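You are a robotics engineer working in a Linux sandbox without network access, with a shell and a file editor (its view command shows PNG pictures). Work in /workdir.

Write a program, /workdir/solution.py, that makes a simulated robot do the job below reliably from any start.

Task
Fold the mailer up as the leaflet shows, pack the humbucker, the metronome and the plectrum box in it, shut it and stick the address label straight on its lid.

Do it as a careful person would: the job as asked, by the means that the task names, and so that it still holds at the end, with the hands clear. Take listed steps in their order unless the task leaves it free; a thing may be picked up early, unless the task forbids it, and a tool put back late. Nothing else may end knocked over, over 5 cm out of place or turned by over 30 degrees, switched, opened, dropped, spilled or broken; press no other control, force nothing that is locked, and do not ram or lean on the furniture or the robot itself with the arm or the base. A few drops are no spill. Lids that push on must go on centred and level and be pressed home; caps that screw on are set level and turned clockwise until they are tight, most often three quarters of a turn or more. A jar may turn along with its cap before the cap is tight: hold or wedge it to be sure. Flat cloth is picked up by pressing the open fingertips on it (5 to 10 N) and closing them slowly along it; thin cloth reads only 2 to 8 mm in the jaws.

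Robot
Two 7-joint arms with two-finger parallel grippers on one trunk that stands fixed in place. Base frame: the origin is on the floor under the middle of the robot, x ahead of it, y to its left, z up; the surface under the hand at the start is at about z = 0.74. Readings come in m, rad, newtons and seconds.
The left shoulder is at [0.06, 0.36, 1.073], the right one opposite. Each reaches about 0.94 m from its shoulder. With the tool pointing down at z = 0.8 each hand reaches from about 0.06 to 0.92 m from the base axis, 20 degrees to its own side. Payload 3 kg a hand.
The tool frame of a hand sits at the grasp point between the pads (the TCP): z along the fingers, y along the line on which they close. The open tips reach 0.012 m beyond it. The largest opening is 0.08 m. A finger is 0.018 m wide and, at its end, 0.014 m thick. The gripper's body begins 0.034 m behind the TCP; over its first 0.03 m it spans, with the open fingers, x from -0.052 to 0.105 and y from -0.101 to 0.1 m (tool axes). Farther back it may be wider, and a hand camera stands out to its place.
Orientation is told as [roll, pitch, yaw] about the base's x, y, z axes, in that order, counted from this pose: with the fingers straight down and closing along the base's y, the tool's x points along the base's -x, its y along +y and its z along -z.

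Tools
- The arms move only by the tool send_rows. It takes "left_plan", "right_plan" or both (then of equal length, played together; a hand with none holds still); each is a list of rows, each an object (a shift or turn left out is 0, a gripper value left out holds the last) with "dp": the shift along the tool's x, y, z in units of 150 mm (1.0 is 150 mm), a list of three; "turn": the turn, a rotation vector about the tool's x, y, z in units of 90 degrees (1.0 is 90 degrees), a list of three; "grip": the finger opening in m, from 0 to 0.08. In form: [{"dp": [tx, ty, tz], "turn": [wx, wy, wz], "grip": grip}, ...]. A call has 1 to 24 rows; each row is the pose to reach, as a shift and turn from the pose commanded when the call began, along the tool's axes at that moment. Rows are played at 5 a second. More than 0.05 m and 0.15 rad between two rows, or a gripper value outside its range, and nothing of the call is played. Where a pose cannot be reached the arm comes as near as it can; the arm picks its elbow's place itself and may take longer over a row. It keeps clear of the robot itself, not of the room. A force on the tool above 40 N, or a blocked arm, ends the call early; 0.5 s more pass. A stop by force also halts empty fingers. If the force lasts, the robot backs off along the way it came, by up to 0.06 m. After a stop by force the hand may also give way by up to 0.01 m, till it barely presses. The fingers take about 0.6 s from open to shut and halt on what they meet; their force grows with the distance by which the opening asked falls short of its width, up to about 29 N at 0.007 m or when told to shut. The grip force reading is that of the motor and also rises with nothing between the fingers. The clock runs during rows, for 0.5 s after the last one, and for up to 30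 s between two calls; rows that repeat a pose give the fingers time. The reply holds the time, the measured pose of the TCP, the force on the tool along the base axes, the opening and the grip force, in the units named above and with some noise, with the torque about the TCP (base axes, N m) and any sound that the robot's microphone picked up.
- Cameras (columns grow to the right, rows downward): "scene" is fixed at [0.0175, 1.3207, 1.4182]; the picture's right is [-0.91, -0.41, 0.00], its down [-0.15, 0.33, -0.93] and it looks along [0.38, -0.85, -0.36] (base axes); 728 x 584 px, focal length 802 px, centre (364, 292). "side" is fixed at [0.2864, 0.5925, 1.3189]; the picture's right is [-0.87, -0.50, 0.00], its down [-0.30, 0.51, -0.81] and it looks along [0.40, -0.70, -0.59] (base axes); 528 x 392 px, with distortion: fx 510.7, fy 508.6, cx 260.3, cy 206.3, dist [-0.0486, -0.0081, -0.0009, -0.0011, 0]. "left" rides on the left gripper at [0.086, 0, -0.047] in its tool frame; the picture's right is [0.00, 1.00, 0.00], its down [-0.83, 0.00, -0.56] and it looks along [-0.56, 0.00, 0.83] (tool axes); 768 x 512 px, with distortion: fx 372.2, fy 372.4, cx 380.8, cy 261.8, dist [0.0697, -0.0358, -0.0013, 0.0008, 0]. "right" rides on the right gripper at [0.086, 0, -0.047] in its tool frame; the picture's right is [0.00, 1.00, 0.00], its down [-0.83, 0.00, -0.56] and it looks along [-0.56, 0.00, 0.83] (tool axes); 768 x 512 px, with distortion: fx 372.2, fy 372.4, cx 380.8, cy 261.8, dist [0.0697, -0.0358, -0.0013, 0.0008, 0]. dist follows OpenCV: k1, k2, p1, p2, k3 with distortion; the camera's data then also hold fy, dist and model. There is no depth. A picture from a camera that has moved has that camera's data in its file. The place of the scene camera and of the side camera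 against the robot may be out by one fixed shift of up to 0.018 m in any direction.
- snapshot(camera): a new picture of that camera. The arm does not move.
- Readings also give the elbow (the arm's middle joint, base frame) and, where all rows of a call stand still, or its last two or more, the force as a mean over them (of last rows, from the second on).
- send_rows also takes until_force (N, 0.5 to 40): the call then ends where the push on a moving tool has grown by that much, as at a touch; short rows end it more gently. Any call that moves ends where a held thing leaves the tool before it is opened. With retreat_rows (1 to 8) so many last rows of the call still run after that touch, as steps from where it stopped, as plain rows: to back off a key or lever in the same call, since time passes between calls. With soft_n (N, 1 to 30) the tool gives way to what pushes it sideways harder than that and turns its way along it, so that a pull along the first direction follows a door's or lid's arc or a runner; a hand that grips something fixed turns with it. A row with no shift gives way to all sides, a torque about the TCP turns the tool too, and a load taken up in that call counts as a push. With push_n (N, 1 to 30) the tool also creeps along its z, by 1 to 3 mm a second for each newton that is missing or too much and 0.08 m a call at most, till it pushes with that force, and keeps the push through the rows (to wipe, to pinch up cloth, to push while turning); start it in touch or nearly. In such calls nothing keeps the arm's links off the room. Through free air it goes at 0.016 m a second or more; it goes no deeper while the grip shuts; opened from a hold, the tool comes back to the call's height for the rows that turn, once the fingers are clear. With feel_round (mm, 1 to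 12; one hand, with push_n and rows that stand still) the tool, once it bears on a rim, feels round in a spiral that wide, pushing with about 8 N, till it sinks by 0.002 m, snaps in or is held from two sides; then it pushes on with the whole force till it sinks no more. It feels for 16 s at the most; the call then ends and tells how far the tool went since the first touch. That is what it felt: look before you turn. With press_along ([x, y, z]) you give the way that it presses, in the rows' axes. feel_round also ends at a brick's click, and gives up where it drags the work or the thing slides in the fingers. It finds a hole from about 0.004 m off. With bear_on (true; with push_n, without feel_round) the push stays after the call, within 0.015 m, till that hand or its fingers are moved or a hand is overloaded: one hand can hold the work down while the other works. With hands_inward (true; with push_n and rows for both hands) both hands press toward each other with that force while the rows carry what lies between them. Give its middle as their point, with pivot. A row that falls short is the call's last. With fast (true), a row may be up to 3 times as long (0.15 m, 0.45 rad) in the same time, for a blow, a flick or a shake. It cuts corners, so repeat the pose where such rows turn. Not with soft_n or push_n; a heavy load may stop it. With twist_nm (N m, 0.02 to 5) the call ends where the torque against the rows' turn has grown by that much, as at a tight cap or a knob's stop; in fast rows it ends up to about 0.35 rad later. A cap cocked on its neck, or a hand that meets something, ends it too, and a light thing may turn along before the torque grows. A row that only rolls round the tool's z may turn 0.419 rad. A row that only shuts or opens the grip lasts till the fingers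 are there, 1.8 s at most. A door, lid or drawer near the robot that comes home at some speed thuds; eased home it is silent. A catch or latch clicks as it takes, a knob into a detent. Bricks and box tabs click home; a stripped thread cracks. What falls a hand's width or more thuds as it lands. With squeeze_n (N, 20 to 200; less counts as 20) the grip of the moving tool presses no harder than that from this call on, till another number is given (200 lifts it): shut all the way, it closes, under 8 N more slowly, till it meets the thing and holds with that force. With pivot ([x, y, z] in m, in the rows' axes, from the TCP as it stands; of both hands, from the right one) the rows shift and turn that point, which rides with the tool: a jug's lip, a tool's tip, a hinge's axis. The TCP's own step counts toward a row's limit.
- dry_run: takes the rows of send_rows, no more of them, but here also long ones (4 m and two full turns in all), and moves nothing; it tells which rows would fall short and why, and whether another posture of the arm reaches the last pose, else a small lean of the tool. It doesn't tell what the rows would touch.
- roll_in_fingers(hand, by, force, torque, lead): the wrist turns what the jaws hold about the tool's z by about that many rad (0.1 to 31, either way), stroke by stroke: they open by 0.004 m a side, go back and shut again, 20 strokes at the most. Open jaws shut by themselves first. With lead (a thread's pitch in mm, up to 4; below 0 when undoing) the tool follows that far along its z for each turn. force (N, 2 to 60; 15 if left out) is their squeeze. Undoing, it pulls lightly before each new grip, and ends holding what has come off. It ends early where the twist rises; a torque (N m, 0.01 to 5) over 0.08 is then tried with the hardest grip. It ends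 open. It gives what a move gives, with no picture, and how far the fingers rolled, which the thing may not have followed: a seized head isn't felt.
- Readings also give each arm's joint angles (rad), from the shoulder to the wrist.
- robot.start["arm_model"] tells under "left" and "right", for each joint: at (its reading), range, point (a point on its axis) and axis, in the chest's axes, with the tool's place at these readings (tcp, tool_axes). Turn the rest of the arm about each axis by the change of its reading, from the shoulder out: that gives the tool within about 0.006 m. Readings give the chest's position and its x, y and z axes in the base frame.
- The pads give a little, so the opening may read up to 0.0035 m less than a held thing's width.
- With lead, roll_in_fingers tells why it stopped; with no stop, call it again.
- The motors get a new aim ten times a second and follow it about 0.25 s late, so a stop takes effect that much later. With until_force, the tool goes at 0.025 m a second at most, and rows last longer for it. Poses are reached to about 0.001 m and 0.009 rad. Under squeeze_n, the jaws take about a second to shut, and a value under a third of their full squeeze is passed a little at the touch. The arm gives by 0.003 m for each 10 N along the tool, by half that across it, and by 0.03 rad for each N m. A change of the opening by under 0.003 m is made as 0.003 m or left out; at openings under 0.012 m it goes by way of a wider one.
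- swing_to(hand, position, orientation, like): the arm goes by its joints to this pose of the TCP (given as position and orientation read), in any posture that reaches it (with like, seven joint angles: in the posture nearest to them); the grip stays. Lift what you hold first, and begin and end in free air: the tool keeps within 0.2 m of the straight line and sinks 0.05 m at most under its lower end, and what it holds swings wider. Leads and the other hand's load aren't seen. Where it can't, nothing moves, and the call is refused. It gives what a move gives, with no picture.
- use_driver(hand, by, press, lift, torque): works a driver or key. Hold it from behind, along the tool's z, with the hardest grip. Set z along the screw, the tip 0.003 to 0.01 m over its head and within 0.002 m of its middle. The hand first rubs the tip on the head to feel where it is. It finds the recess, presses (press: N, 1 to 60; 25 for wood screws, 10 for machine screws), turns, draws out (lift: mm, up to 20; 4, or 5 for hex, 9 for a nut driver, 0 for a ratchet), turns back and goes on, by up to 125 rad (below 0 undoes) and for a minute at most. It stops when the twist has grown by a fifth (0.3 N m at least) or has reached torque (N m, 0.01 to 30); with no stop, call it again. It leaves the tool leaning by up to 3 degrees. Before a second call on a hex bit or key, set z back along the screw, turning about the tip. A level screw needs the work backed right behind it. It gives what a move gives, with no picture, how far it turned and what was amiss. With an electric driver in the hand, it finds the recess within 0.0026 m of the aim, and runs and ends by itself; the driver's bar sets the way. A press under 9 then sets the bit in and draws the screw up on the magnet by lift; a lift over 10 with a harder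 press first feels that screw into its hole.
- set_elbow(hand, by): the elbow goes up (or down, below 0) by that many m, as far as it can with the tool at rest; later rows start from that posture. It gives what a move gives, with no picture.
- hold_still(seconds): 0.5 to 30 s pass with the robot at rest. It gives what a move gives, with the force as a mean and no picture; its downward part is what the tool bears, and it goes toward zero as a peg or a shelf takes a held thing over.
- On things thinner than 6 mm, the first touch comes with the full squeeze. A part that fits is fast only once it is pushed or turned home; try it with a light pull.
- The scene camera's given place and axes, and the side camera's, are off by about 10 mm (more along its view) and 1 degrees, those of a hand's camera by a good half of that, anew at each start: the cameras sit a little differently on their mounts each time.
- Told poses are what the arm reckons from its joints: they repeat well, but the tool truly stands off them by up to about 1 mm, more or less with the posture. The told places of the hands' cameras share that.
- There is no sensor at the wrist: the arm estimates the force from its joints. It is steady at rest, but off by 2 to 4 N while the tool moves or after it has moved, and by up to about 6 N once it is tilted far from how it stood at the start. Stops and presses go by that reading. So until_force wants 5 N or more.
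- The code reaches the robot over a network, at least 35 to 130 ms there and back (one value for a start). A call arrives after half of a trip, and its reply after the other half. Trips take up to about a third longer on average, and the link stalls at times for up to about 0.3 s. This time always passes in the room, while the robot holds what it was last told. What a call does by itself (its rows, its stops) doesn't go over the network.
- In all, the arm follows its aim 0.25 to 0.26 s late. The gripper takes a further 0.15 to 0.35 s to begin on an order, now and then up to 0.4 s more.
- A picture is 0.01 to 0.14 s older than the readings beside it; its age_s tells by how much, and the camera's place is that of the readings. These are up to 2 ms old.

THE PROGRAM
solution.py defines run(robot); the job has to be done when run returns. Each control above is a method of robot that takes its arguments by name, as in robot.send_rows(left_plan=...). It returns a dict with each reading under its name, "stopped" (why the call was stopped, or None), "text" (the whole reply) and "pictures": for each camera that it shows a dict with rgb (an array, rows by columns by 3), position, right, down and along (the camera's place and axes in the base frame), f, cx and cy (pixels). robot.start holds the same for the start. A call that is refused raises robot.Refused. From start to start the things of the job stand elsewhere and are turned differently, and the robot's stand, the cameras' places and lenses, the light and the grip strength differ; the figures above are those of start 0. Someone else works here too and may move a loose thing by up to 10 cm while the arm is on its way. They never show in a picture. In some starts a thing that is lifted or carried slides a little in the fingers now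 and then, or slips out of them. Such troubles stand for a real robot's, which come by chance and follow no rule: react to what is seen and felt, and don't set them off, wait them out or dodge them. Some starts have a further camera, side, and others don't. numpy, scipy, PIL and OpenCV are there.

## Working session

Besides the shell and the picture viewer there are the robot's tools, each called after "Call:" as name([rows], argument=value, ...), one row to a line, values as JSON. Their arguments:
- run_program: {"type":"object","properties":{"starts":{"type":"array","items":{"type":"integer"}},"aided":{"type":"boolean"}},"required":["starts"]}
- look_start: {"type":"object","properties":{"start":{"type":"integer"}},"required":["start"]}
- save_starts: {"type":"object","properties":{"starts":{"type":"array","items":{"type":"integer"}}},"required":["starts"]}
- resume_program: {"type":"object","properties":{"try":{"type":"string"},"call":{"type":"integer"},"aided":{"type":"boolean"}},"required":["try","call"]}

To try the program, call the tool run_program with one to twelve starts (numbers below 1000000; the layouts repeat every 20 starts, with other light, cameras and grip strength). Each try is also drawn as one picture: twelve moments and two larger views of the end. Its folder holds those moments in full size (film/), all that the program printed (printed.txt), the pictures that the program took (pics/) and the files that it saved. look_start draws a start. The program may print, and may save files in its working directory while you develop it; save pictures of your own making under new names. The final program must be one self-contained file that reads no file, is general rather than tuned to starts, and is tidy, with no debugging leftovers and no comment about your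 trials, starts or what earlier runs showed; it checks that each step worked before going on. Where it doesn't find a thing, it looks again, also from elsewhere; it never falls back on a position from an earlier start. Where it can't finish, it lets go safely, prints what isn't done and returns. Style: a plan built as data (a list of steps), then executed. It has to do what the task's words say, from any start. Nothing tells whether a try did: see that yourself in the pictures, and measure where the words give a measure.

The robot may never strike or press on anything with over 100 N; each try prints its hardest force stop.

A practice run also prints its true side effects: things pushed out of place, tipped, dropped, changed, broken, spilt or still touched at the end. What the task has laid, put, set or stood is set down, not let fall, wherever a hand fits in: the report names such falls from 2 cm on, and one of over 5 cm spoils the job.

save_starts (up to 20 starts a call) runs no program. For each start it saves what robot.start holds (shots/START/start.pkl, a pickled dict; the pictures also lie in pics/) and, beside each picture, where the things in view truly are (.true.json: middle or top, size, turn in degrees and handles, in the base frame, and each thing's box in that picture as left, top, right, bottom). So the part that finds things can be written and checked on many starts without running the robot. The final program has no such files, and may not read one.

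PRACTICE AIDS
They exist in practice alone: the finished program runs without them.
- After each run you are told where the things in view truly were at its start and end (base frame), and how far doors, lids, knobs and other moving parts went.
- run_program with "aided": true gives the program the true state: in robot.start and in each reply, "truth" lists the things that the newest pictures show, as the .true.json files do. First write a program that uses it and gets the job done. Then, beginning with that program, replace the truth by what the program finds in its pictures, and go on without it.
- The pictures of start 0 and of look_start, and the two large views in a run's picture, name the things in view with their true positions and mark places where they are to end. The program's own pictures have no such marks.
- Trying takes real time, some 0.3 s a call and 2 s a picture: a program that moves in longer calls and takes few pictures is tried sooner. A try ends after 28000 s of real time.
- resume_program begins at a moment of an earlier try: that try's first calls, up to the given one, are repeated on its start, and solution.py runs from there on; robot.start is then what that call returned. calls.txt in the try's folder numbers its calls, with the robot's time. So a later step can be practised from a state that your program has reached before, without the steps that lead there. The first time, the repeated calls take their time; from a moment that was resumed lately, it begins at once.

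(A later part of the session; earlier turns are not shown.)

```bash
cd /workdir; wc -l src/*.py; cat src/a_geometry.py src/b_arms.py
```

```text
  108 src/a_geometry.py
  181 src/b_arms.py
   97 src/c_model.py
  272 src/d_eyes.py
  102 src/e_job.py
  340 src/f_bench.py
  274 src/g_fold.py
  187 src/h_pack.py
  114 src/i_label.py
   55 src/j_plan.py
   16 src/x_click.py
   79 src/x_dev.py
   10 src/x_survey.py
 1835 total
"""Fold a roll-end mailer, pack three things in it, shut it and label it.

Lengths are in mm and angles in degrees, except where they go to or come from the robot.
The mailer's frame has its origin under the middle of its floor: u runs along the front wall
(to the right, seen from the front), v towards the lid and z up.
"""
import itertools
import math
import re
from collections import namedtuple
from contextlib import contextmanager, suppress

import cv2
import numpy as np
from scipy.optimize import least_squares
from scipy.spatial.transform import Rotation

HANDS = ("left", "right")
TABLE_Z = 740.0
TIP = 12.0                      # how far the fingertips reach beyond the TCP
DOWN = np.diag([-1.0, 1.0, -1.0])

Pose = namedtuple("Pose", "p R grip", defaults=(None,))


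class Trouble(Exception):
    """A step did not go as it should."""


# ---------------------------------------------------------------- geometry

def vec(*values):
    return np.array(values, float)


def unit(angle):
    return vec(math.cos(math.radians(angle)), math.sin(math.radians(angle)))


def bearing(d):
    return math.degrees(math.atan2(d[1], d[0]))


def wrap(angle, period=360):
    return (angle + period / 2) % period - period / 2


def turn(axis, angle=1.0):
    """Rotation by angle about axis, whose length scales the angle."""
    return cv2.Rodrigues(np.asarray(axis, float) * math.radians(angle))[0]


def spin(angle):
    return turn((0, 0, 1), angle)


def rotvec(R):
    return Rotation.from_matrix(R).as_rotvec()


def blend(table, x):
    """Interpolate the columns of a table at the value x of its first one."""
    table = np.array(table, float)
    return [np.interp(x, table[:, 0], column) for column in table[:, 1:].T]


def swivel(pose, centre, axis, angle):
    Q = turn(axis, angle)
    return Pose(centre + Q @ (pose.p - centre), Q @ pose.R, pose.grip)


def raised(pose, height):
    return pose._replace(p=pose.p + vec(0, 0, height))


class Frame:
    """A place on the table. With side -1 it is mirrored: u then counts to the left."""

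    def __init__(self, x, y, yaw, side=1):
        self.x, self.y, self.yaw, self.side = x, y, yaw, side
        self.origin, self.axes = vec(x, y, TABLE_Z), spin(yaw)
        self.hand, self.other = HANDS[::-side]

    def seen_from(self, side):
        return Frame(self.x, self.y, self.yaw, side)

    def point(self, u, v, z):
        return self.origin + self.axes @ vec(self.side * u, v, z)

    def local(self, p):
        return (np.asarray(p) - self.origin) @ self.axes * (self.side, 1, 1)

    def at(self, point, camera, lean=0, to=0, x=0, y=0, back=0, grip=None):
        """The pose that puts a point of the fingertips' plane (x, y in the tool) on point.

        The camera's side of the hand faces the bearing camera, the hand leans by lean towards
        the bearing to, and it is drawn back along its fingers by back.
        """
        if self.side < 0:
            camera, to = 180 - camera, 180 - to
        R = self.axes @ turn((*unit(to + 90), 0), lean) @ spin(camera + 180) @ DOWN
        return Pose(self.point(*point) - R @ vec(x, self.side * y, TIP + back), R, grip)


def robot_frame(side):
    """The robot's own place, as a frame: u counts out to that side and v ahead."""
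    return Frame(0, 0, -90, side)


# ---------------------------------------------------------------- arms

# Arm postures: joint angles of an arm that points straight ahead with its hand unturned.
POSTURES = {
    "upright": (0.3, 0.4, -0.3, 2.3, 0.0, 0.8, 0.0),
    "lean back": (-0.6, 0.4, 0.6, 2.6, -1.9, 0.55, 1.9),
    "lean in": (0.0, 0.4, 0.0, 2.5, -1.6, 0.6, 1.6),
    "lean out": (0.9, 0.5, -0.7, 2.4, 1.7, 0.4, -1.7),
}
SHOULDER = vec(60, -360, 1073)


def split(R, hand):
    """An orientation as a lean vector and a heading within the wrist's range, in rad."""
    up = -R[:, 2]
    axis = vec(-up[1], up[0], 0)
    size = np.linalg.norm(axis)
    lean = axis * math.atan2(size, up[2]) / max(size, 1e-9)
    level = cv2.Rodrigues(-lean)[0] @ R @ DOWN
    side = 1 if hand == "right" else -1
    heading = (side * math.atan2(level[1, 0], level[0, 0]) + 2.2) % (2 * math.pi) - 2.2
    return np.append(lean, side * heading)


def join(parts):
    return cv2.Rodrigues(parts[:3])[0] @ spin(math.degrees(parts[3])) @ DOWN


def skeleton(model, angles):
    """The tool's pose and the places of the joints, in the chest's frame (m), at these joint angles."""
    R, shift, joints = np.eye(3), np.zeros(3), []
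    for at, point, axis, angle in zip(model["at"], model["point"], model["axis"], angles):
        joints.append(R @ point + shift)
        Q = turn(R @ axis, math.degrees(angle - at))
        R, shift = Q @ R, Q @ (shift - joints[-1]) + joints[-1]
    return Pose(R @ model["tcp"] + shift, R @ np.transpose(model["tool_axes"])), np.array(joints)


class Arms:
    """Moves the hands through poses given in the base frame."""

    def __init__(self, robot):
        self.robot, self.reading, self.clicks = robot, robot.start, 0
        self.aim = {hand: self.pose(hand) for hand in HANDS}

    def call(self, control, **arguments):
        try:
            reply = getattr(self.robot, control)(**arguments)
        except self.robot.Refused as refusal:
            raise Trouble(f"{control} was refused: {refusal}") from None
        if "left_position" in reply:
            self.reading = reply
        self.clicks += "click" in reply["text"]
        return reply

    def pose(self, hand):
        R = Rotation.from_euler("xyz", self.reading[hand + "_orientation"]).as_matrix()
        return Pose(vec(*self.reading[hand + "_position"]) * 1000, R @ DOWN)

    def force(self, hand):
        return vec(*self.reading[hand + "_ft_force"])

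    def opening(self, hand):
        return self.reading[hand + "_gripper_width"] * 1000

    def sync(self, *hands):
        self.aim.update({hand: self.pose(hand) for hand in hands})

    def wait(self, seconds):
        self.call("hold_still", seconds=seconds)

    def rows(self, paths, step):
        """Cut the paths into rows of equal number that the arms can play."""
        rows = {hand: [] for hand in paths}
        last = {hand: self.aim[hand] for hand in paths}
        for i in range(max(map(len, paths.values()))):
            goal = {hand: path[min(i, len(path) - 1)] for hand, path in paths.items()}
            start = {hand: split(last[hand].R, hand) for hand in paths}
            change = {hand: split(goal[hand].R, hand) - start[hand] for hand in paths}
            count = math.ceil(max(
                max(np.linalg.norm(goal[hand].p - last[hand].p) / step,
                    np.linalg.norm(change[hand]) / 0.12,
                    np.linalg.norm(rotvec(last[hand].R.T @ goal[hand].R)) / 0.12)
                for hand in paths) - 1e-6)
            for t in np.linspace(0, 1, max(count, 1) + 1)[1:]:
                for hand in paths:
                    p = last[hand].p + (goal[hand].p - last[hand].p) * t
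                    rows[hand].append(Pose(p, join(start[hand] + change[hand] * t), goal[hand].grip))
            last = goal
        return rows

    def plan(self, hand, poses):
        p, R, _ = self.aim[hand]
        plan = []
        for pose in poses:
            row = {"dp": (R.T @ (pose.p - p) / 150).tolist(),
                   "turn": (rotvec(R.T @ pose.R) / (math.pi / 2)).tolist()}
            if pose.grip is not None:
                row["grip"] = float(np.clip(pose.grip, 0, 80)) / 1000
            plan.append(row)
        return plan

    def both(self, paths, step=30, **options):
        """Play a path for each hand named. Tells whether a touch that was asked for ended it."""
        rows = self.rows(paths, step)
        while any(rows.values()):
            plans = {hand + "_plan": self.plan(hand, poses[:24]) for hand, poses in rows.items()}
            reply = self.call("send_rows", **plans, **options)
            stopped = reply["stopped"] or ""
            if "left the tool" in stopped:
                done = int(re.search(r"row (\d+)", reply["text"]).group(1)) - 1
                count = len(next(iter(rows.values())))
                rows = {hand: rows.get(hand, [self.aim[hand]] * count)[done:] for hand in HANDS}
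                self.sync(*HANDS)
                rows = self.rows(rows, step)
                continue
            for hand, poses in rows.items():
                self.aim[hand] = poses[:24][-1]._replace(grip=None)
                del poses[:24]
            if stopped or "out of reach" in reply["text"]:
                self.sync(*paths)
                if "as much as was asked" in stopped:
                    return True
                raise Trouble(stopped or "a pose is out of reach")
        return False

    def go(self, hand, *poses, **options):
        return self.both({hand: poses}, **options)

    def grip(self, hand, opening):
        self.go(hand, self.aim[hand]._replace(grip=opening))

    def pinch(self, hand, card):
        self.grip(hand, 0)
        if not 1.2 < self.opening(hand) < 5:
            raise Trouble(card + " is not in the fingers")

    def joints_for(self, hand, pose, posture):
        """Joint angles like the posture's that reach the pose, off their limits and with the elbow kept in."""
        model, side = self.robot.start["arm_model"][hand], 1 if hand == "right" else -1
        low, high = np.transpose(model["range"])
        azimuth = math.radians(bearing(pose.p[:2] * (1, side) - SHOULDER[:2]))
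        like = POSTURES[posture] + vec(azimuth, 0, 0, 0, 0, 0, azimuth - side * split(pose.R, hand)[3])

        def misfit(angles):
            tool, joints = skeleton(model, angles)
            return np.hstack([300 * (tool.p - (pose.p - (0, 0, SHOULDER[2])) / 1000), 100 * rotvec(tool.R @ pose.R.T),
                              2 * np.maximum(0.35 - np.minimum(angles - low, high - angles), 0),
                              30 * np.maximum(-0.39 - side * joints[2:4, 1], 0), 0.3 * (angles - like)])

        return least_squares(misfit, np.clip(like, low + 0.1, high - 0.1), bounds=(low, high), max_nfev=40).x

    def swing(self, hand, pose, posture="upright"):
        """Go to a pose in free air by the joints, to end in the posture named."""
        like = self.joints_for(hand, pose, posture)
        other = HANDS[hand == "left"]
        for _ in range(3):
            stopped = self.call("swing_to", hand=hand, position=(pose.p / 1000).tolist(), like=like.tolist(),
                                orientation=Rotation.from_matrix(pose.R @ DOWN).as_euler("xyz").tolist())["stopped"]
            if not stopped:
                break
            aim = self.aim[other]
            self.sync(*HANDS)
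            if "left the tool" not in stopped:
                raise Trouble(stopped)
            self.go(other, aim)
        self.wait(0.5)
        self.sync(hand)
        self.go(hand, pose)

    def travel(self, hand, pose):
        """Go to a pose high over the bench. Rows let the elbow wander, so wide turns are swung."""
        if np.linalg.norm(rotvec(self.aim[hand].R.T @ pose.R)) < 0.5:
            self.go(hand, pose, step=45)
            off = self.reading[hand + "_joint angles"] - self.joints_for(hand, pose, "upright")
            if self.reading[hand + "_elbow"][1] > -0.4 and np.abs(off).max() < 0.8:
                return
        self.swing(hand, pose)
```

```bash
cd /workdir; cat src/e_job.py src/f_bench.py
```

```text
# ---------------------------------------------------------------- the state of the job

class Room:
    """A map of how far each spot of the bench is from anything in the way."""

    CELL = 4
    SPOTS = np.insert(np.mgrid[100:1000:CELL, -700:700:CELL], 2, TABLE_Z, 0).transpose(1, 2, 0).astype(float)

    def __init__(self, blocked):
        self.blocked = blocked
        outside, inside = (cv2.distanceTransform(np.uint8(mask), cv2.DIST_L2, 5) for mask in (~blocked, blocked))
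        self.distance = np.minimum(outside - inside, 250) * self.CELL

    @classmethod
    def cells(cls, points):
        return (points - cls.SPOTS[0, 0])[..., 1::-1] / cls.CELL

    @classmethod
    def under(cls, solids):
        mask = np.zeros(cls.SPOTS.shape[:2], np.uint8)
        for solid in solids:
            cv2.fillConvexPoly(mask, cv2.convexHull(np.int32(cls.cells(solid) + 0.5)), 1)
        return mask > 0

    def with_(self, solids):
        return Room(self.blocked | self.under(solids))

    def crowding(self, points, places, margin):
        """For each place of a shape, how deep its points come into the margin round what is in the way."""
        x, y, yaw = vec(*places).T[..., None]
        spots = (points[:, 0] + 1j * points[:, 1]) * np.exp(1j * np.radians(yaw)) + x + 1j * y
        spots = np.dstack([spots.real, spots.imag, 0 * spots.real])
        return np.maximum(margin - sample(self.distance, self.cells(spots)), 0).max(1)


class Job:
    """The robot and what it knows of the bench."""

    def __init__(self, robot):
        self.arms = Arms(robot)
        self.cameras = {}
        self.place, self.angles = None, {}      # of the mailer
        self.items, self.label = {}, None       # where they were last seen
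        self.edge, self.sites = None, {}
        self.room = self.bulky = None           # all that is in the way, and the bulky part of it
        self.locked, self.packed, self.labelled = set(), set(), False      # creases that tabs hold; items in the box

    def box(self, side=1):
        return Frame(*self.place, side)

    def view(self, hand):
        picture = self.arms.call("snapshot", camera=hand)["pictures"][hand]
        if hand not in self.cameras:
            self.cameras[hand] = Camera(picture)
        return View(self.cameras[hand], picture, self.arms.opening(hand))

    def views_from(self, poses):
        for hand, pose in poses.items():
            self.arms.travel(hand, pose)
        self.arms.wait(0.5)
        return [self.view(hand) for hand in poses]

    def look(self, *changed):
        """Find the mailer from both ends: as expected, with other angles at the creases changed, or moved."""
        views, changed = [], [name for name in changed if name not in self.locked]
        self.angles = {**dict.fromkeys(changed, 0), **self.angles}
        loose = [name for name in self.angles if name in SPRINGY or name in changed]
        for ahead, height, enough in ((0, 230, 0.8), (-70, 300, 0.77), (60, 340, 0.68)):
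            ends = [Frame(*self.place[:2], -90, side) for side in (-1, 1)]
            views += self.views_from({end.hand: station(end, ahead, height) for end in ends})
            fits = [fit_mailer(views, self.place, self.angles, loose)]
            if fits[0][2] < 0.86:
                for place in (fits[0][0], find_mailer(views, self.place, (126, 126, 45), self.angles)):
                    fits.append(fit_mailer(views, place, find_angles(views, place, self.angles, changed), loose))
            place, angles, share = max(fits, key=lambda fit: fit[2])
            if share > enough:
                self.place, self.angles = place, angles
                return
        raise Trouble("the mailer does not look as it should")

    def back_off(self):
        """Let go gently and take both hands up and away, as far as each will go."""
        arms = self.arms
        for hand in HANDS:
            with suppress(Trouble):
                arms.sync(hand)
                pose = arms.aim[hand]
                back = pose._replace(p=pose.p - 60 * pose.R[:, 2])
                arms.go(hand, raised(pose, 3)._replace(grip=arms.opening(hand) + 45))
                arms.go(hand, raised(back, 10), raised(back, max(1000 - back.p[2], 10)), step=15)
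        for side in (-1, 1, -1):
            with suppress(Trouble):
                arms.swing(robot_frame(side).hand, robot_frame(side).at((240, 480, 290), -90, grip=80))


def station(end, ahead=0, height=230):
    """Where a hand waits and looks, beside its end of the mailer."""
    pose = end.at((200, ahead, height), 0, grip=80)
    pose.p[0] = max(pose.p[0], 450)
    return pose


# ---------------------------------------------------------------- making room and laying out the blank

# Views of the bench: fingertips, bearing of the camera, lean and its bearing, in the robot's frame.
SURVEY = [((200, 430, 330), -90, 18, 90), ((230, 560, 300), -160, 0, 0), ((170, 450, 190), -50, 0, 0),
          ((170, 520, 260), 0, 0, 0), ((190, 560, 290), 70, 0, 0)]
SECOND_SURVEY = [((330, 560, 330), -90, 10, 90), ((130, 600, 300), -60, 0, 0),
                 ((300, 450, 290), 0, 20, 180), ((260, 640, 290), 40, 0, 0)]
OVERHANG = 75                   # the floor's middle lies this far in from the edge while the lid is levered up
MIDDLE = vec(0, 36, 0)          # the blank turns about this point
BLANK = fringe(folded({}), 1, count=90)

# For each stage: where the mailer best stands, and the oblongs round it that it and the hands sweep
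# at the height of the items and at the height of the bulky things.
Site = namedtuple("Site", "x y low high")
END_LOW = [(-352, 105, -62, 10), (-292, 105, 10, 55), (-300, -100, 55, 110), (-312, -115, 110, 146), (-186, -125, 146, 183)]
END_HIGH = [(-365, 212, -110, 60), (-230, 200, -165, -110), (-312, -100, 60, 148), (-240, -125, 148, 225)]
SITES = {
    "front": Site(None, 40, [(-212, 212, -105, 105), (-130, 205, 105, 270)], [(-298, 212, -105, 105), (-130, 233, 105, 280)]),
    "left": Site(510, 10, END_LOW + [(105, 212, -62, 62)], END_HIGH),
    "right": Site(510, 120, *([(-u1, -u0, v0, v1) for u0, u1, v0, v1 in areas] for areas in (END_LOW, END_HIGH))),
    "packing": Site(510, 60, [(-105, 105, -55, 55)], [(-260, 200, -110, 130)]),
}


def patches(areas):
    return [prism(oblong(*area), 0, 0) for area in areas]


def carpet(length, width):
    """Points all over an oblong."""
    return np.insert(np.mgrid[-0.5:0.5:7j, -0.5:0.5:7j].reshape(2, -1).T * (length, width), 2, 0, 1)


def item_at(name, place, margin=0):
    return placed(block(ITEMS[name].length + 2 * margin, ITEMS[name].width + 2 * margin, 0, 0), *place)


def survey(job):
    """Look round, set the cameras right by the blank, and find everything."""
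    views = []
    for poses in (SURVEY, SECOND_SURVEY):
        for pose in poses:
            views += job.views_from({robot_frame(side).hand: robot_frame(side).at(*pose, grip=80) for side in (-1, 1)})
        place = find_mailer(views[:2] + views[-4:-2], (520, -30, 0), (240, 250, 180), {})
        job.place, share = calibrate(views, [job.cameras[hand] for hand in HANDS], place)
        job.items = {name: find_item(views[::2], name, (560, 200), (320, 260)) for name in ITEMS}
        job.label = find_feeder(views[1::2], (520, -360, -90), (260, 200, 90))
        if share > 0.5 and job.label is not None and all(place is not None for place in job.items.values()):
            break
    else:
        raise Trouble("not everything of the job is in sight")
    job.edge = find_edge(views)
    map_bench(job, views)


def map_bench(job, views):
    """Note what is in the way, and choose the sites."""
    clear, seen = (sum(view.read(colour, Room.SPOTS) for view in views) for colour in ("table", "seen"))
    loose = Room.under(mailer_at(job.place, {}) + [item_at(name, place, 16) for name, place in job.items.items()])
    free = morph(loose, cv2.MORPH_DILATE, 5)
    free |= (clear > 0.55 * seen + 0.1) | (Room.SPOTS[..., 0] < job.edge + 12)
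    taken = ~free | Room.under([placed(FEEDER, *job.label)])
    job.room = Room(morph(taken, cv2.MORPH_CLOSE, 15))
    job.bulky = Room(morph(morph(taken, cv2.MORPH_CLOSE, 3), cv2.MORPH_OPEN, 9))
    for name, site in SITES.items():
        best = vec(site.x or job.edge + OVERHANG, site.y, -90)
        places = grid(best, (55 if site.x else 0, 70, 0), (5, 5, 1))
        places = places[places[:, 0] > job.edge + 68]
        low, high = (fringe(patches(areas), 1, count=140) for areas in (site.low, site.high))
        cost = 2 * job.room.crowding(low, places, 5) + 6 * job.bulky.crowding(high, places, 10)
        job.sites[name] = places[np.argmin(cost + np.linalg.norm(places - best, axis=1))]


def find_feeder(views, centre, reach):
    """The place of the label that the feeder holds out."""
    return find_label(views, centre, reach, FEEDER_TOP, [("dark", vec((-30, 50, 75), (0, 70, 75), (30, 50, 75)))])


def routes(job, goal):
    """Ways of the blank to goal, the least crowded first: it is shifted, turned and shifted again."""
    start, end = (vec(*placed(MIDDLE, *place)[:2], place[2]) for place in (job.place, goal))
    angle = wrap(end[2] - start[2])
    ways = []
    for angle in [angle] + [angle - math.copysign(360, angle)] * int(abs(angle) > 130):
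        for via in [start, end, *grid((max(job.edge + 180, 480), 0, 0), (60, 100, 0), (20, 20, 1))]:
            stops = vec(start, (*via[:2], start[2]), (*via[:2], start[2] + angle), (*end[:2], start[2] + angle))
            lengths = np.linalg.norm(np.diff(stops, axis=0) * (1, 1, 3), axis=1)
            way = np.vstack([np.linspace(a, b, math.ceil(length / 14) + 1)[1:] for a, b, length in zip(stops, stops[1:], lengths)])
            way = vec(*[(*placed(-MIDDLE, *place)[:2], place[2]) for place in way])
            cramped = max(430 - via[0], job.edge + 130 - via[0], 0) * abs(angle) / 4
            ways.append((np.sum(job.room.crowding(BLANK, way, 25) ** 2) + lengths.sum() + cramped, way))
    return [way for _, way in sorted(ways, key=lambda way: way[0])]


def cage(place, corner, headings, z, gap):
    """Poses with the shut fingertips in two opposite corners between an ear and a side wall.

    The signs in corner tell which of them the right hand takes.
    """
    poses = {}
    for side, hand in zip((-1, 1), HANDS):
        c, s = np.abs(unit(side * headings[hand] - 90 - place[2]))
        tip = side * vec(*corner) * (142.2 + 14 * c + 9 * s + gap, 52.8 + 9 * c + 14 * s + gap)
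        x, y, _ = Frame(*place).point(*tip, 0)
        poses[hand] = robot_frame(side).at((-side * y, x, z), headings[hand] - 90, grip=0)
    return poses


def cage_reach(job, way, corner, heading, margin):
    """For each hand, how many places of the way it can follow with that heading."""
    poses = [cage(place, corner, dict.fromkeys(HANDS, heading), 0, 6) for place in way]
    left, right = (vec(*[pose[hand].p[:2] for pose in poses]) for hand in HANDS)
    counts = {}
    for side, hand, tips in zip((-1, 1), HANDS, (left, right)):
        x, y = (tips * (1, side) - SHOULDER[:2]).T
        fits = (left - right)[:, 1] > 50
        inset = tips[:, 0] - job.edge       # a tip that has left the table must not run into its edge
        fits &= (np.minimum.accumulate(inset) > -6) | (inset < -19) | (np.diff(inset, prepend=inset[0]) <= 0)
        fits &= (np.hypot(x, y) > 295) & (x > 170) & (np.degrees(np.arctan2(y, x)) - heading < 106)
        fits &= job.bulky.crowding(HAND, np.insert(tips, 2, 180 + side * heading, 1), margin) == 0
        counts[hand] = np.append(fits, False).argmin()
    return counts


def next_leg(job, goal):
    """The hold that takes the blank farthest on its way, and that part of the way."""
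    ways, legs = routes(job, goal)[:10], []
    for margin, way in itertools.product((4, -2, -8), ways):
        way = [job.place, *way]
        for corner in ((1, -1), (1, 1), (-1, 1), (-1, -1)):
            reach = {heading: cage_reach(job, way, corner, heading, margin) for heading in (0, 90, -90, 45, -45)}
            count = min(max(counts[hand] for counts in reach.values()) for hand in HANDS)
            headings = {hand: next(heading for heading in reach if reach[heading][hand] >= count) for hand in HANDS}
            legs.append((corner, headings, way[:count]))
        if any(len(leg[2]) >= min(4, len(way)) for leg in legs):
            break
    return max(legs, key=lambda leg: len(leg[2]))


def lay_out_blank(job):
    """Move the flat blank between two fingertips until it lies square at the table's edge."""
    arms = job.arms

    def move(*stages, **options):
        poses = [cage(place, corner, headings, z, gap) for place, z, gap in stages]
        arms.both({hand: [pose[hand] for pose in poses] for hand in HANDS}, **options)

    job.look()
    goal = job.sites["front"]
    for _ in range(10):
        if blank_is_laid_out(job):
            return
        corner, headings, way = next_leg(job, goal)
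        if len(way) < 2:
            raise Trouble("there is no room for the hands at the blank")
        move((way[0], 90, 6), (way[0], 10, 6), (way[0], 3.5, 6), step=45)
        move((way[0], 1.3, 6), step=0.8)
        move(*[(place, 1.3, 0.8) for place in way], step=14, until_force=16)
        job.place = reached = min(way, key=lambda place: sum(
            np.linalg.norm(pose.p - arms.aim[hand].p) for hand, pose in cage(place, corner, headings, 1.3, 0.8).items()))
        move((reached, 1.5, 5), (reached, 120, 5))
        job.look()
        if np.allclose(reached[:2], goal[:2]):
            lag = reached - job.place
            goal = job.sites["front"] + np.clip((*lag[:2], wrap(lag[2])), -4, 4)


def blank_is_laid_out(job):
    x, y, yaw = job.place - job.sites["front"]
    return abs(x) < 3.5 and abs(y) < 8 and abs(wrap(yaw)) < 2.2


def over(place, z, shift=0, grip=None):
    """The left hand over an item, to close across it, with the fingertips at z."""
    return Frame(*place).at((0, 0, z), 180, x=-shift, grip=grip)


def in_reach(places):
    """Which of these places the left hand can stand over."""
    return (np.linalg.norm(places[:, :2] * (1, -1) - SHOULDER[:2], axis=1) > 320) & (np.abs(places[:, 2] + 30) < 110)


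def hand_room(job):
    """What the left hand's body has to keep clear of while it handles the items."""
    return job.bulky.with_([placed(solid, *job.sites["packing"]) for solid in patches([(-135, 135, 35, 100), (-100, 100, -55, 55)])])


def present_room(job):
    return hand_room(job) if job.locked else job.bulky


def grasps(place):
    """The item's place, named with each turn that the wrist can take it in."""
    x, y, yaw = place
    return vec(*[(x, y, angle) for angle in (yaw % 180 - 180, yaw % 180) if -150 < angle < 82] or [(x, y, yaw % 180)])


def grasp(room, place):
    places = grasps(place)
    return places[np.argmin(room.crowding(HAND, places + (0, 0, 180), 15) + np.abs(places[:, 2] + 30) / 50)]


def sight(job, name):
    """Find an item from straight above. Where it is no longer there, look round for it."""
    room, left = present_room(job), robot_frame(-1)
    for _ in range(3):
        place = grasp(room, job.items[name])
        x, y, _ = place
        stances = [over(place, 170, grip=80), left.at((max(y, 150), min(x, 700), 300), -40, grip=80),
                   left.at((220, 520, 330), -90, grip=80), left.at((300, 520, 300), 20, grip=80)]
        for stance, reach in zip(stances, (130, 130, 320, 320)):
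            found = find_item(job.views_from({"left": stance}), name, (x, y), (reach, reach))
            if found is not None:
                break
        else:
            break
        job.items[name] = grasp(room, found)
        if stance is stances[0] and np.hypot(*(found - place)[:2]) < 40:
            return
    if found is None:
        raise Trouble(f"the {name} is not in sight")


def draw_clear(job, name):
    """Drag an item by its top, with the hand turned as it fits best, to where the hand fits over it."""
    arms, item, place, room = job.arms, ITEMS[name], job.items[name], present_room(job)
    stands = grid((*place[:2], -30), (0, 0, 105), (1, 1, 15))
    stand = stands[np.argmin(room.crowding(HAND, stands + (0, 0, 180), 15) + np.abs(stands[:, 2] + 30) / 50)]
    shifts = grid((0, 0, 0), (90, 90, 0), (10, 10, 1))
    others = job.room.with_([item_at(other, job.items[other]) for other in ITEMS if other != name] + mailer_at(job.place, job.angles))
    cost = room.crowding(HAND, place + shifts + (0, 0, 180), 15) + room.crowding(HAND, stand + shifts + (0, 0, 180), 8)
    cost += others.crowding(carpet(item.length, item.width + 40), place + shifts, 4) + 50 * ~in_reach(place + shifts)
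    shift = shifts[np.argmin(10 * cost + np.linalg.norm(shifts, axis=1))]
    arms.go("left", over(stand, 80, grip=0), over(stand, item.height + 8), step=45)
    arms.go("left", *[over(stand, item.height - 2)] * 2, step=2)
    arms.go("left", over(stand + shift, item.height - 2), step=8)
    arms.go("left", over(stand + shift, 80))
    job.items[name] = place + shift


def pick(job, name, shift):
    """Take an item by its long sides, shift from its middle towards the camera, and lift it a little."""
    arms, width = job.arms, ITEMS[name].width
    for attempt in range(5):
        arms.go("left", raised(arms.aim["left"], max(TABLE_Z + 180 - arms.aim["left"].p[2], 0)), step=45)
        sight(job, name)
        place = job.items[name]
        if attempt < 2 and job.bulky.crowding(HAND, [place + (0, 0, 180)], 3) > 0:
            draw_clear(job, name)
            continue
        arms.go("left", over(place, 80, shift, width + 22), over(place, 36, shift), step=45)
        if not arms.go("left", over(place, 9, shift), step=3, until_force=8):
            arms.grip("left", 0)
            arms.go("left", over(place, 36, shift))
            if holds(job, name):
                return
            arms.go("left", over(place, 10, shift))
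        arms.grip("left", max(arms.opening("left"), width) + 14)
    raise Trouble(f"the {name} could not be picked up")


def low_way(job, start, goal, shift):
    """Poses that carry an item low from one place to another, by way of the spot that keeps the hand clearest."""
    lid = Room(Room.under([solid for solid in mailer_at(job.place, job.angles) if solid[:, 2].max() > TABLE_Z + 70]))

    def cost(via):
        places = np.vstack([np.linspace(start, via, 10), np.linspace(via, goal, 10)]) + (0, 0, 180)
        length = np.linalg.norm(np.diff(places, axis=0), axis=1).sum()
        return length + np.sum(job.bulky.crowding(HAND, places, 10) / 2 + lid.crowding(HAND, places, 18) ** 2
                               + job.bulky.crowding(carpet(70, 90), places, 15) ** 2)

    vias = grid((start + goal) / 2, (100, 100, 75), (20, 20, 25))
    via = min([(start + goal) / 2, *vias[in_reach(vias)]], key=cost)
    return [over(place, 36, shift) for place in (start, via, goal)]


def carry(job, name, way):
    for pose in way:
        job.arms.go("left", pose)
        if not holds(job, name):
            raise Trouble(f"the {name} slipped out of the fingers")


def put_down(job, name, lifted):
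    """Lower the held item from where it hangs a little over the table, and let go."""
    arms = job.arms
    arms.go("left", lifted, raised(lifted, -10))
    arms.go("left", raised(lifted, -27.5), step=3, until_force=8)
    arms.grip("left", ITEMS[name].width + 16)
    arms.go("left", raised(lifted, 24))


def holds(job, name):
    return abs(job.arms.opening("left") - ITEMS[name].width + 1) < 5


def hindrance(job, name, places):
    """How far an item at each of these places would be in the way, or hard to get at later."""
    item, sites = ITEMS[name], job.sites
    needed = [placed(solid, *sites[site]) for site in SITES for solid in patches(SITES[site].low)]
    needed += [solid for stop in routes(job, sites["front"])[0][::2] for solid in mailer_at(stop, {})]
    needed.append(np.vstack([placed(block(424, 110, 0, 0), *sites[site]) for site in ("front", "left")]))
    return (Room(Room.under(needed)).crowding(carpet(item.length, item.width), places, 12)
            + hand_room(job).crowding(HAND, places + (0, 0, 180), 8))


def parking(job, name):
    """The best place for an item to wait."""
    item, place = ITEMS[name], job.items[name]
    places = grid((570, 290, -30), (260, 130, 95), (10, 10, 22.5))
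    places = places[(places[:, 0] > job.edge + 60) & in_reach(places)]
    others = [item_at(other, job.items[other]) for other in ITEMS if other != name] + mailer_at(job.place, {})
    room = job.room.with_(others)
    cost = hindrance(job, name, places) + room.crowding(carpet(item.length, item.width), places, 10)
    cost += room.crowding(carpet(20, item.width + 50), places, 3)
    fingers = [placed(block(20, ITEMS[other].width + 50, 0, 0), *job.items[other]) for other in ITEMS if other != name]
    cost += Room(Room.under(fingers)).crowding(carpet(item.length, item.width), places, 6)
    return places[np.argmin(40 * cost + np.linalg.norm((places - place)[:, :2], axis=1) + np.maximum(places[:, 0] - 740, 0) * 2)]


def in_the_way(job, name):
    return hindrance(job, name, grasps(job.items[name])).min()


def room_is_made(job):
    return all(in_the_way(job, name) < 16 for name in ITEMS)


def make_room(job):
    """Move the items that lie where the blank or the hands will go."""
    for name in sorted(ITEMS, key=lambda name: -job.items[name][0]):
        if in_the_way(job, name) > 6:
            pick(job, name, 0)
            goal = parking(job, name)
            carry(job, name, low_way(job, job.items[name], goal, 0)[1:])
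            job.items[name] = goal
            put_down(job, name, over(goal, 36))
            sight(job, name)
```

```bash
cd /workdir; cat src/g_fold.py
```

```text
# ---------------------------------------------------------------- front and back walls
# Card springs back to about 0.6 of its fold, so each crease is folded well past square and held there.

def bear(arms, hand, above, force, height, drag=(0, 0, 0)):
    """Keep pressing the mailer down; above gives the hand's pose at a height over its touch."""
    low = above(-5)._replace(p=above(-5).p + drag)
    arms.go(hand, above(height), above(4))
    arms.go(hand, above(0), low, step=3)
    arms.go(hand, low, low, low, push_n=force, bear_on=True, press_along=(-low.R[2]).tolist())


def unbear(arms, hand, above, height):
    arms.go(hand, above(20))
    arms.wait(0.5)
    arms.sync(hand)
    arms.go(hand, above(height))


def on_floor(box):
    return lambda z: box.at((-52, -4, CARD + z), -90, 22, 90, x=-9, grip=78)


def beside_lid(box, point):
    return box.at(point, -80, 55, 10, y=-40, grip=80)


def under_lid(box, angle, u=64):
    """One finger under the lid while lid and back wall stand at that angle."""
    return beside_lid(box, (u, *((51.5, HINGE) + 170 * unit(angle) + 13 * unit(angle - 90))))


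def keep_at_edge(job):
    """Lay the blank out anew if it has strayed."""
    x, y, yaw = job.place - job.sites["front"]
    if abs(x) > 14 or abs(y) > 40 or abs(wrap(yaw)) > 8:
        lay_out_blank(job)


def raise_back_wall(job):
    """Tip the blank over the table's edge, get a finger under the lid, and lift it."""
    keep_at_edge(job)
    arms, box = job.arms, job.box()
    arm_length = 96 - (box.point(-50, 0, 0)[0] - job.edge)

    def lever(z):
        return box.at((-50, -96, CARD + z), -90, x=-9, grip=30)

    arms.both({"left": [lever(60), lever(4)], "right": [beside_lid(box, (140, 140, 170)), beside_lid(box, (108, 218, 130))]})
    arms.go("left", lever(-arm_length * math.tan(math.radians(15)) - 1.5), step=2)
    arms.go("right", beside_lid(box, (108, 218, 34)), beside_lid(box, (62, 218, 34)), under_lid(box, 17))
    arms.go("left", lever(0), lever(3), lever(50))
    bear(arms, "left", on_floor(box), 28, 55, (-2, 0, 0))
    arms.go("right", *[under_lid(box, a) for a in (28, 37, 46, 54, 63, 72, 50, 35, 22)],
            under_lid(box, 22, 104), beside_lid(box, (150, 180, 170)))
    unbear(arms, "left", on_floor(box), 120)
    job.angles["back wall"] = 25


def behind_front_wall(box, angle, gap=0):
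    """The fingertip that pushes the front wall to that angle: first under its edge, then on its face."""
    along_wall, normal = unit(angle), unit(angle - 90)
    out, z = HINGE * normal + (53 * along_wall + 14 * unit(242) if angle < 62 else 39 * along_wall)
    return at_front(box, (30, -51.5 - out - gap, HINGE + z))


def at_front(box, point):
    return box.at(point, 90, 28, -90, x=9, y=-47, grip=80)


def fold_front_wall(job):
    keep_at_edge(job)
    arms, box = job.arms, job.box()
    way_in = [at_front(box, point) for point in ((160, -90, 130), (85, -100, 90), (35, -118, 40))]
    way_in[0].p[0] = max(way_in[0].p[0], 380)
    bear(arms, "left", on_floor(box), 28, 120)
    arms.swing("right", way_in[0], "lean back")
    arms.go("right", *way_in[1:], behind_front_wall(box, -4, 14),
            *[behind_front_wall(box, a) for a in np.linspace(-4, 143, 16)])
    arms.wait(10)
    arms.go("right", *[behind_front_wall(box, a) for a in (124, 105, 87, 68)], behind_front_wall(box, 68, 25), *way_in[::-1])
    arms.swing("right", station(box))
    unbear(arms, "left", on_floor(box), 120)
    job.angles.update({"front wall": 80, "floor": job.angles["back wall"]})     # the lid's weight rocks it back


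def fold_back_wall(job):
    arms, box = job.arms, job.box()
    start = np.clip(job.angles["back wall"] - 14, 17, 76)

    def on_side_wall(z):
        return box.at((-183, 0, CARD + z), 180, 10, 180, x=9, grip=68)

    arms.swing("left", on_side_wall(130), "lean out")
    bear(arms, "left", on_side_wall, 28, 70)
    arms.go("right", beside_lid(box, (130, 180, 170)), under_lid(box, start, 104),
            *[under_lid(box, a) for a in np.linspace(start, 152, 16)])
    arms.wait(25)
    arms.go("right", *[under_lid(box, a) for a in np.linspace(143, 78, 8)], under_lid(box, 78, 104),
            beside_lid(box, (170, 130, 220)))
    unbear(arms, "left", on_side_wall, 140)
    job.angles.update({"back wall": 82, "lid": 9})
    job.angles.pop("floor", 0)


# ---------------------------------------------------------------- ears and side walls

def on_front_wall(end, wall=90, grip=None, back=0, down=0, ahead=0):
    """The other hand pinching the front wall, which stands at that angle."""
    pose = end.at((-63, -51.5 - ahead, 32.4 - down), 180, 22, 180, grip=grip, back=back)
    return swivel(pose, end.point(0, -51.5, HINGE), end.axes[:, 0], 90 - wall)


def above_front_wall(end, grip):
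    """The way down to the front wall, in front of the lid's reach."""
    way = [on_front_wall(end, 90, grip, back, ahead=ahead) for back, ahead in ((90, 32), (38, 10), (12, 8))]
    return [raised(way[0], 60), *way]


def take_front_wall(arms, end):
    """Pinch the front wall, which stands it upright."""
    way = above_front_wall(end, 46)
    arms.swing(end.other, way[0], "lean out")
    arms.go(end.other, *way[1:], on_front_wall(end, 90, 34, 1, ahead=3), on_front_wall(end, 90, 20))
    arms.pinch(end.other, "the front wall")


def leave_front_wall(arms, end):
    arms.go(end.other, on_front_wall(end))
    arms.grip(end.other, 32)
    arms.go(end.other, *above_front_wall(end, 32)[::-1])
    arms.swing(end.other, station(end.seen_from(-end.side)))


def slide(job, side, site):
    """Slide the pinched mailer to a site; the free hand goes along above it."""
    start, job.place = job.box(side), job.sites[site]
    end = job.box(side)
    job.arms.both({end.other: [on_front_wall(start, down=-1), on_front_wall(end, down=-1), on_front_wall(end)],
                   end.hand: [job.arms.aim[end.hand], station(end)]}, step=15)
    return end


def fold_front_ear(arms, end):
    def behind(angle, gap=0, z=27):
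        normal = unit(angle - 90)
        point = (95, -51.5) + 31 * unit(angle) + normal * (HINGE + gap + np.abs(normal) @ (7, 9))
        return end.at((*point, z), -90, y=47, grip=80)

    arms.go(end.hand, behind(0, 8, 90), behind(0, 8), *map(behind, np.linspace(0, 148, 10)))
    arms.wait(3)
    arms.go(end.hand, behind(124), behind(99), behind(75), behind(75, 6, 90))


# By the ear's angle: the camera's bearing, the lean along u and against v, the opening, and the
# fingertip's place along the ear, up the wall and off the ear.
BACK_EAR = [(0, 0, 36, 0, 80, 40, 26, 14), (30, -15, 38, 14, 80, 38, 26, 12), (55, -50, 34, 27, 60, 37, 28, 10),
            (75, -78, 26, 29, 20, 36, 29, 8), (100, -90, 21, 28, 10, 36, 29, 8), (150, -90, 19, 29, 10, 36, 29, 10)]


def fold_back_ear(arms, end, wall):
    up, inward, outward = vec(0, *unit(wall)), vec(0, *unit(wall + 90)), vec(1, 0, 0)

    def behind(angle, shift=(0, 0, 0), back=0):
        camera, lean_u, lean_v, grip, out, height, off = blend(BACK_EAR, angle)
        c, s = unit(angle)
        point = (95, 51.5, HINGE) + (outward * c + inward * s) * out + up * height + (outward * s - inward * c) * off
        return end.at(point + shift, camera, math.hypot(lean_u, lean_v), bearing((lean_u, -lean_v)),
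                      y=grip / 2 + 7, grip=grip, back=back)

    arms.swing(end.hand, behind(0, (35, 0, 90)))
    arms.go(end.hand, behind(0, (35, 10, 0)), behind(0, (0, 10, 0)),
            *map(behind, (15, 30, 45, 63, 82, 100, 115, 130, 145)))
    arms.wait(6)
    arms.go(end.hand, behind(100), behind(85), behind(85, (15, 0, 0)), behind(85, (15, 0, 0), 70))
    arms.swing(end.hand, end.at((200, -20, 130), -90, 10, grip=0))


# The way of the fingertip that rolls a side wall over: u, z, the hand's lean and its opening.
ROLL = [(209, 16, 26, 0), (198, 27, 32, 0), (182, 41, 39, 0), (165, 56, 45, 0), (147, 69, 48, 10),
        (130, 77, 50, 45), (116, 76, 50, 60), (100, 74, 50, 55), (84, 74, 47, 48), (71, 74, 45, 42),
        (62, 60, 25, 42), (63, 45, 10, 38), (70, 30, 0, 30), (80, 22, 0, 20)]
TUCK_IN = [(72, 22), (68, 15), (76, 16), (80, 18), (84, 20), (88, 22), (91, 23)]
# Presses of the palm on the double wall: the palm's height, the opening and the lean.
PRESSES = [(51, 12), (51, 0), (50, 12), (50, 0, 3), (49, 13), (49, 0, -2), (48, 12)]


def rolling(end, u, z, lean, grip):
    return end.at((u, np.interp(lean, (5, 25), (-20, -28)), z), -90, lean, y=grip / 2, grip=grip)


def astride(end, palm, grip, lean=0, out=0):
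    """A finger on each side of the double wall, with the palm at that height."""
    pose = end.at((99.7 - max(grip, 9.7) / 2 + out, -20, palm - 46), -90, grip=grip)
    return swivel(pose, end.point(95, 0, 35), end.axes[:, 1], -end.side * lean)


def roll_side_wall(arms, end, first):
    """Tip the mailer to get a finger under the side wall, and roll that up, over and down."""
    heel, angle = (212, 6) if first else (100, 9)
    tipped = swivel(on_front_wall(end, 85), end.point(-heel, 0, 0), end.axes[:, 1], -end.side * angle)
    path = [rolling(end, *row) for row in ROLL]
    outside = rolling(end, ROLL[0][0] + 25, *ROLL[0][1:])
    arms.both({end.other: [tipped], end.hand: [raised(outside, 80)]})
    arms.go(end.hand, outside)
    arms.both({end.other: [tipped, on_front_wall(end), on_front_wall(end, down=5)], end.hand: path[:2]}, step=8)
    for pose in path[2:]:
        arms.go(end.hand, pose, step=12)


def square_up(arms, end):
    """Stand the back wall upright, keep it so by clamping its ear, and stand the front wall upright."""
    far = end.seen_from(-end.side)
    arms.go(end.hand, astride(end, 63, 16), astride(end, 56, 16), step=3)
    leave_front_wall(arms, end)
    arms.go(end.other, beside_lid(far, (150, 150, 190)), under_lid(far, 62, 110), under_lid(far, 62, 40), under_lid(far, 76, 40))
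    arms.go(end.other, under_lid(far, 100, 40), step=10)
    arms.go(end.hand, *[astride(end, 56, 0)] * 2, step=3)
    arms.go(end.hand, *[astride(end, 52, 0, 2)] * 2, step=3)
    arms.go(end.other, under_lid(far, 76, 40), under_lid(far, 76, 110), station(far))
    take_front_wall(arms, end)
    arms.go(end.other, on_front_wall(end, 92), on_front_wall(end, 92, down=2))


def lock_end(job, end):
    """Roll the side wall over the ears and press it down until its tab clicks."""
    arms, first, clicks = job.arms, not job.locked, job.arms.clicks
    try:
        roll_side_wall(arms, end, first)
        if first and arms.clicks == clicks:
            square_up(arms, end)
        elif arms.clicks == clicks:
            arms.go(end.hand, *[rolling(end, u, z, 0, 105 - u) for u, z in TUCK_IN], step=3)
            arms.go(end.hand, astride(end, 69, 11), astride(end, 55, 11), step=3)
        for press in PRESSES:
            if arms.clicks == clicks:
                arms.go(end.hand, *[astride(end, *press)] * 3, step=3)
    finally:
        if arms.clicks > clicks:
            job.locked.update(side_wall(end.hand))
            job.angles.update(dict.fromkeys(["front wall", "back wall", *job.locked], 90))
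    arms.go(end.hand, astride(end, 60, 12), astride(end, 60, 30, out=8), astride(end, 115, 30, out=8),
            astride(end, 160, 30, out=60))
    arms.swing(end.hand, station(end))


def fold_end(job, side):
    """Fold in both ears of one end and lock its side wall over them."""
    arms = job.arms
    take_front_wall(arms, job.box(side))
    end = slide(job, side, job.box(side).hand)
    arms.go(end.other, on_front_wall(end, down=5))
    if end.hand + " back ear" not in job.angles:
        fold_front_ear(arms, end)
        fold_back_ear(arms, end, min(job.angles["back wall"], 87))
        job.angles.update({end.hand + " front ear": 90, end.hand + " back ear": 90})
    lock_end(job, end)
    if all(hand + " inner wall" in job.locked for hand in HANDS):
        end = slide(job, side, "packing")
    leave_front_wall(arms, end)


def keep_in_place(job):
    """Slide the open box back to where it is packed, if it has strayed."""
    x, y, yaw = job.place - job.sites["packing"]
    if math.hypot(x, y) > 30 or abs(wrap(yaw)) > 8:
        take_front_wall(job.arms, job.box())
        leave_front_wall(job.arms, slide(job, 1, "packing"))
        job.look()


def side_wall(hand):
    return [f"{hand} {part}" for part in ("outer wall", "wall top", "inner wall")]
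```

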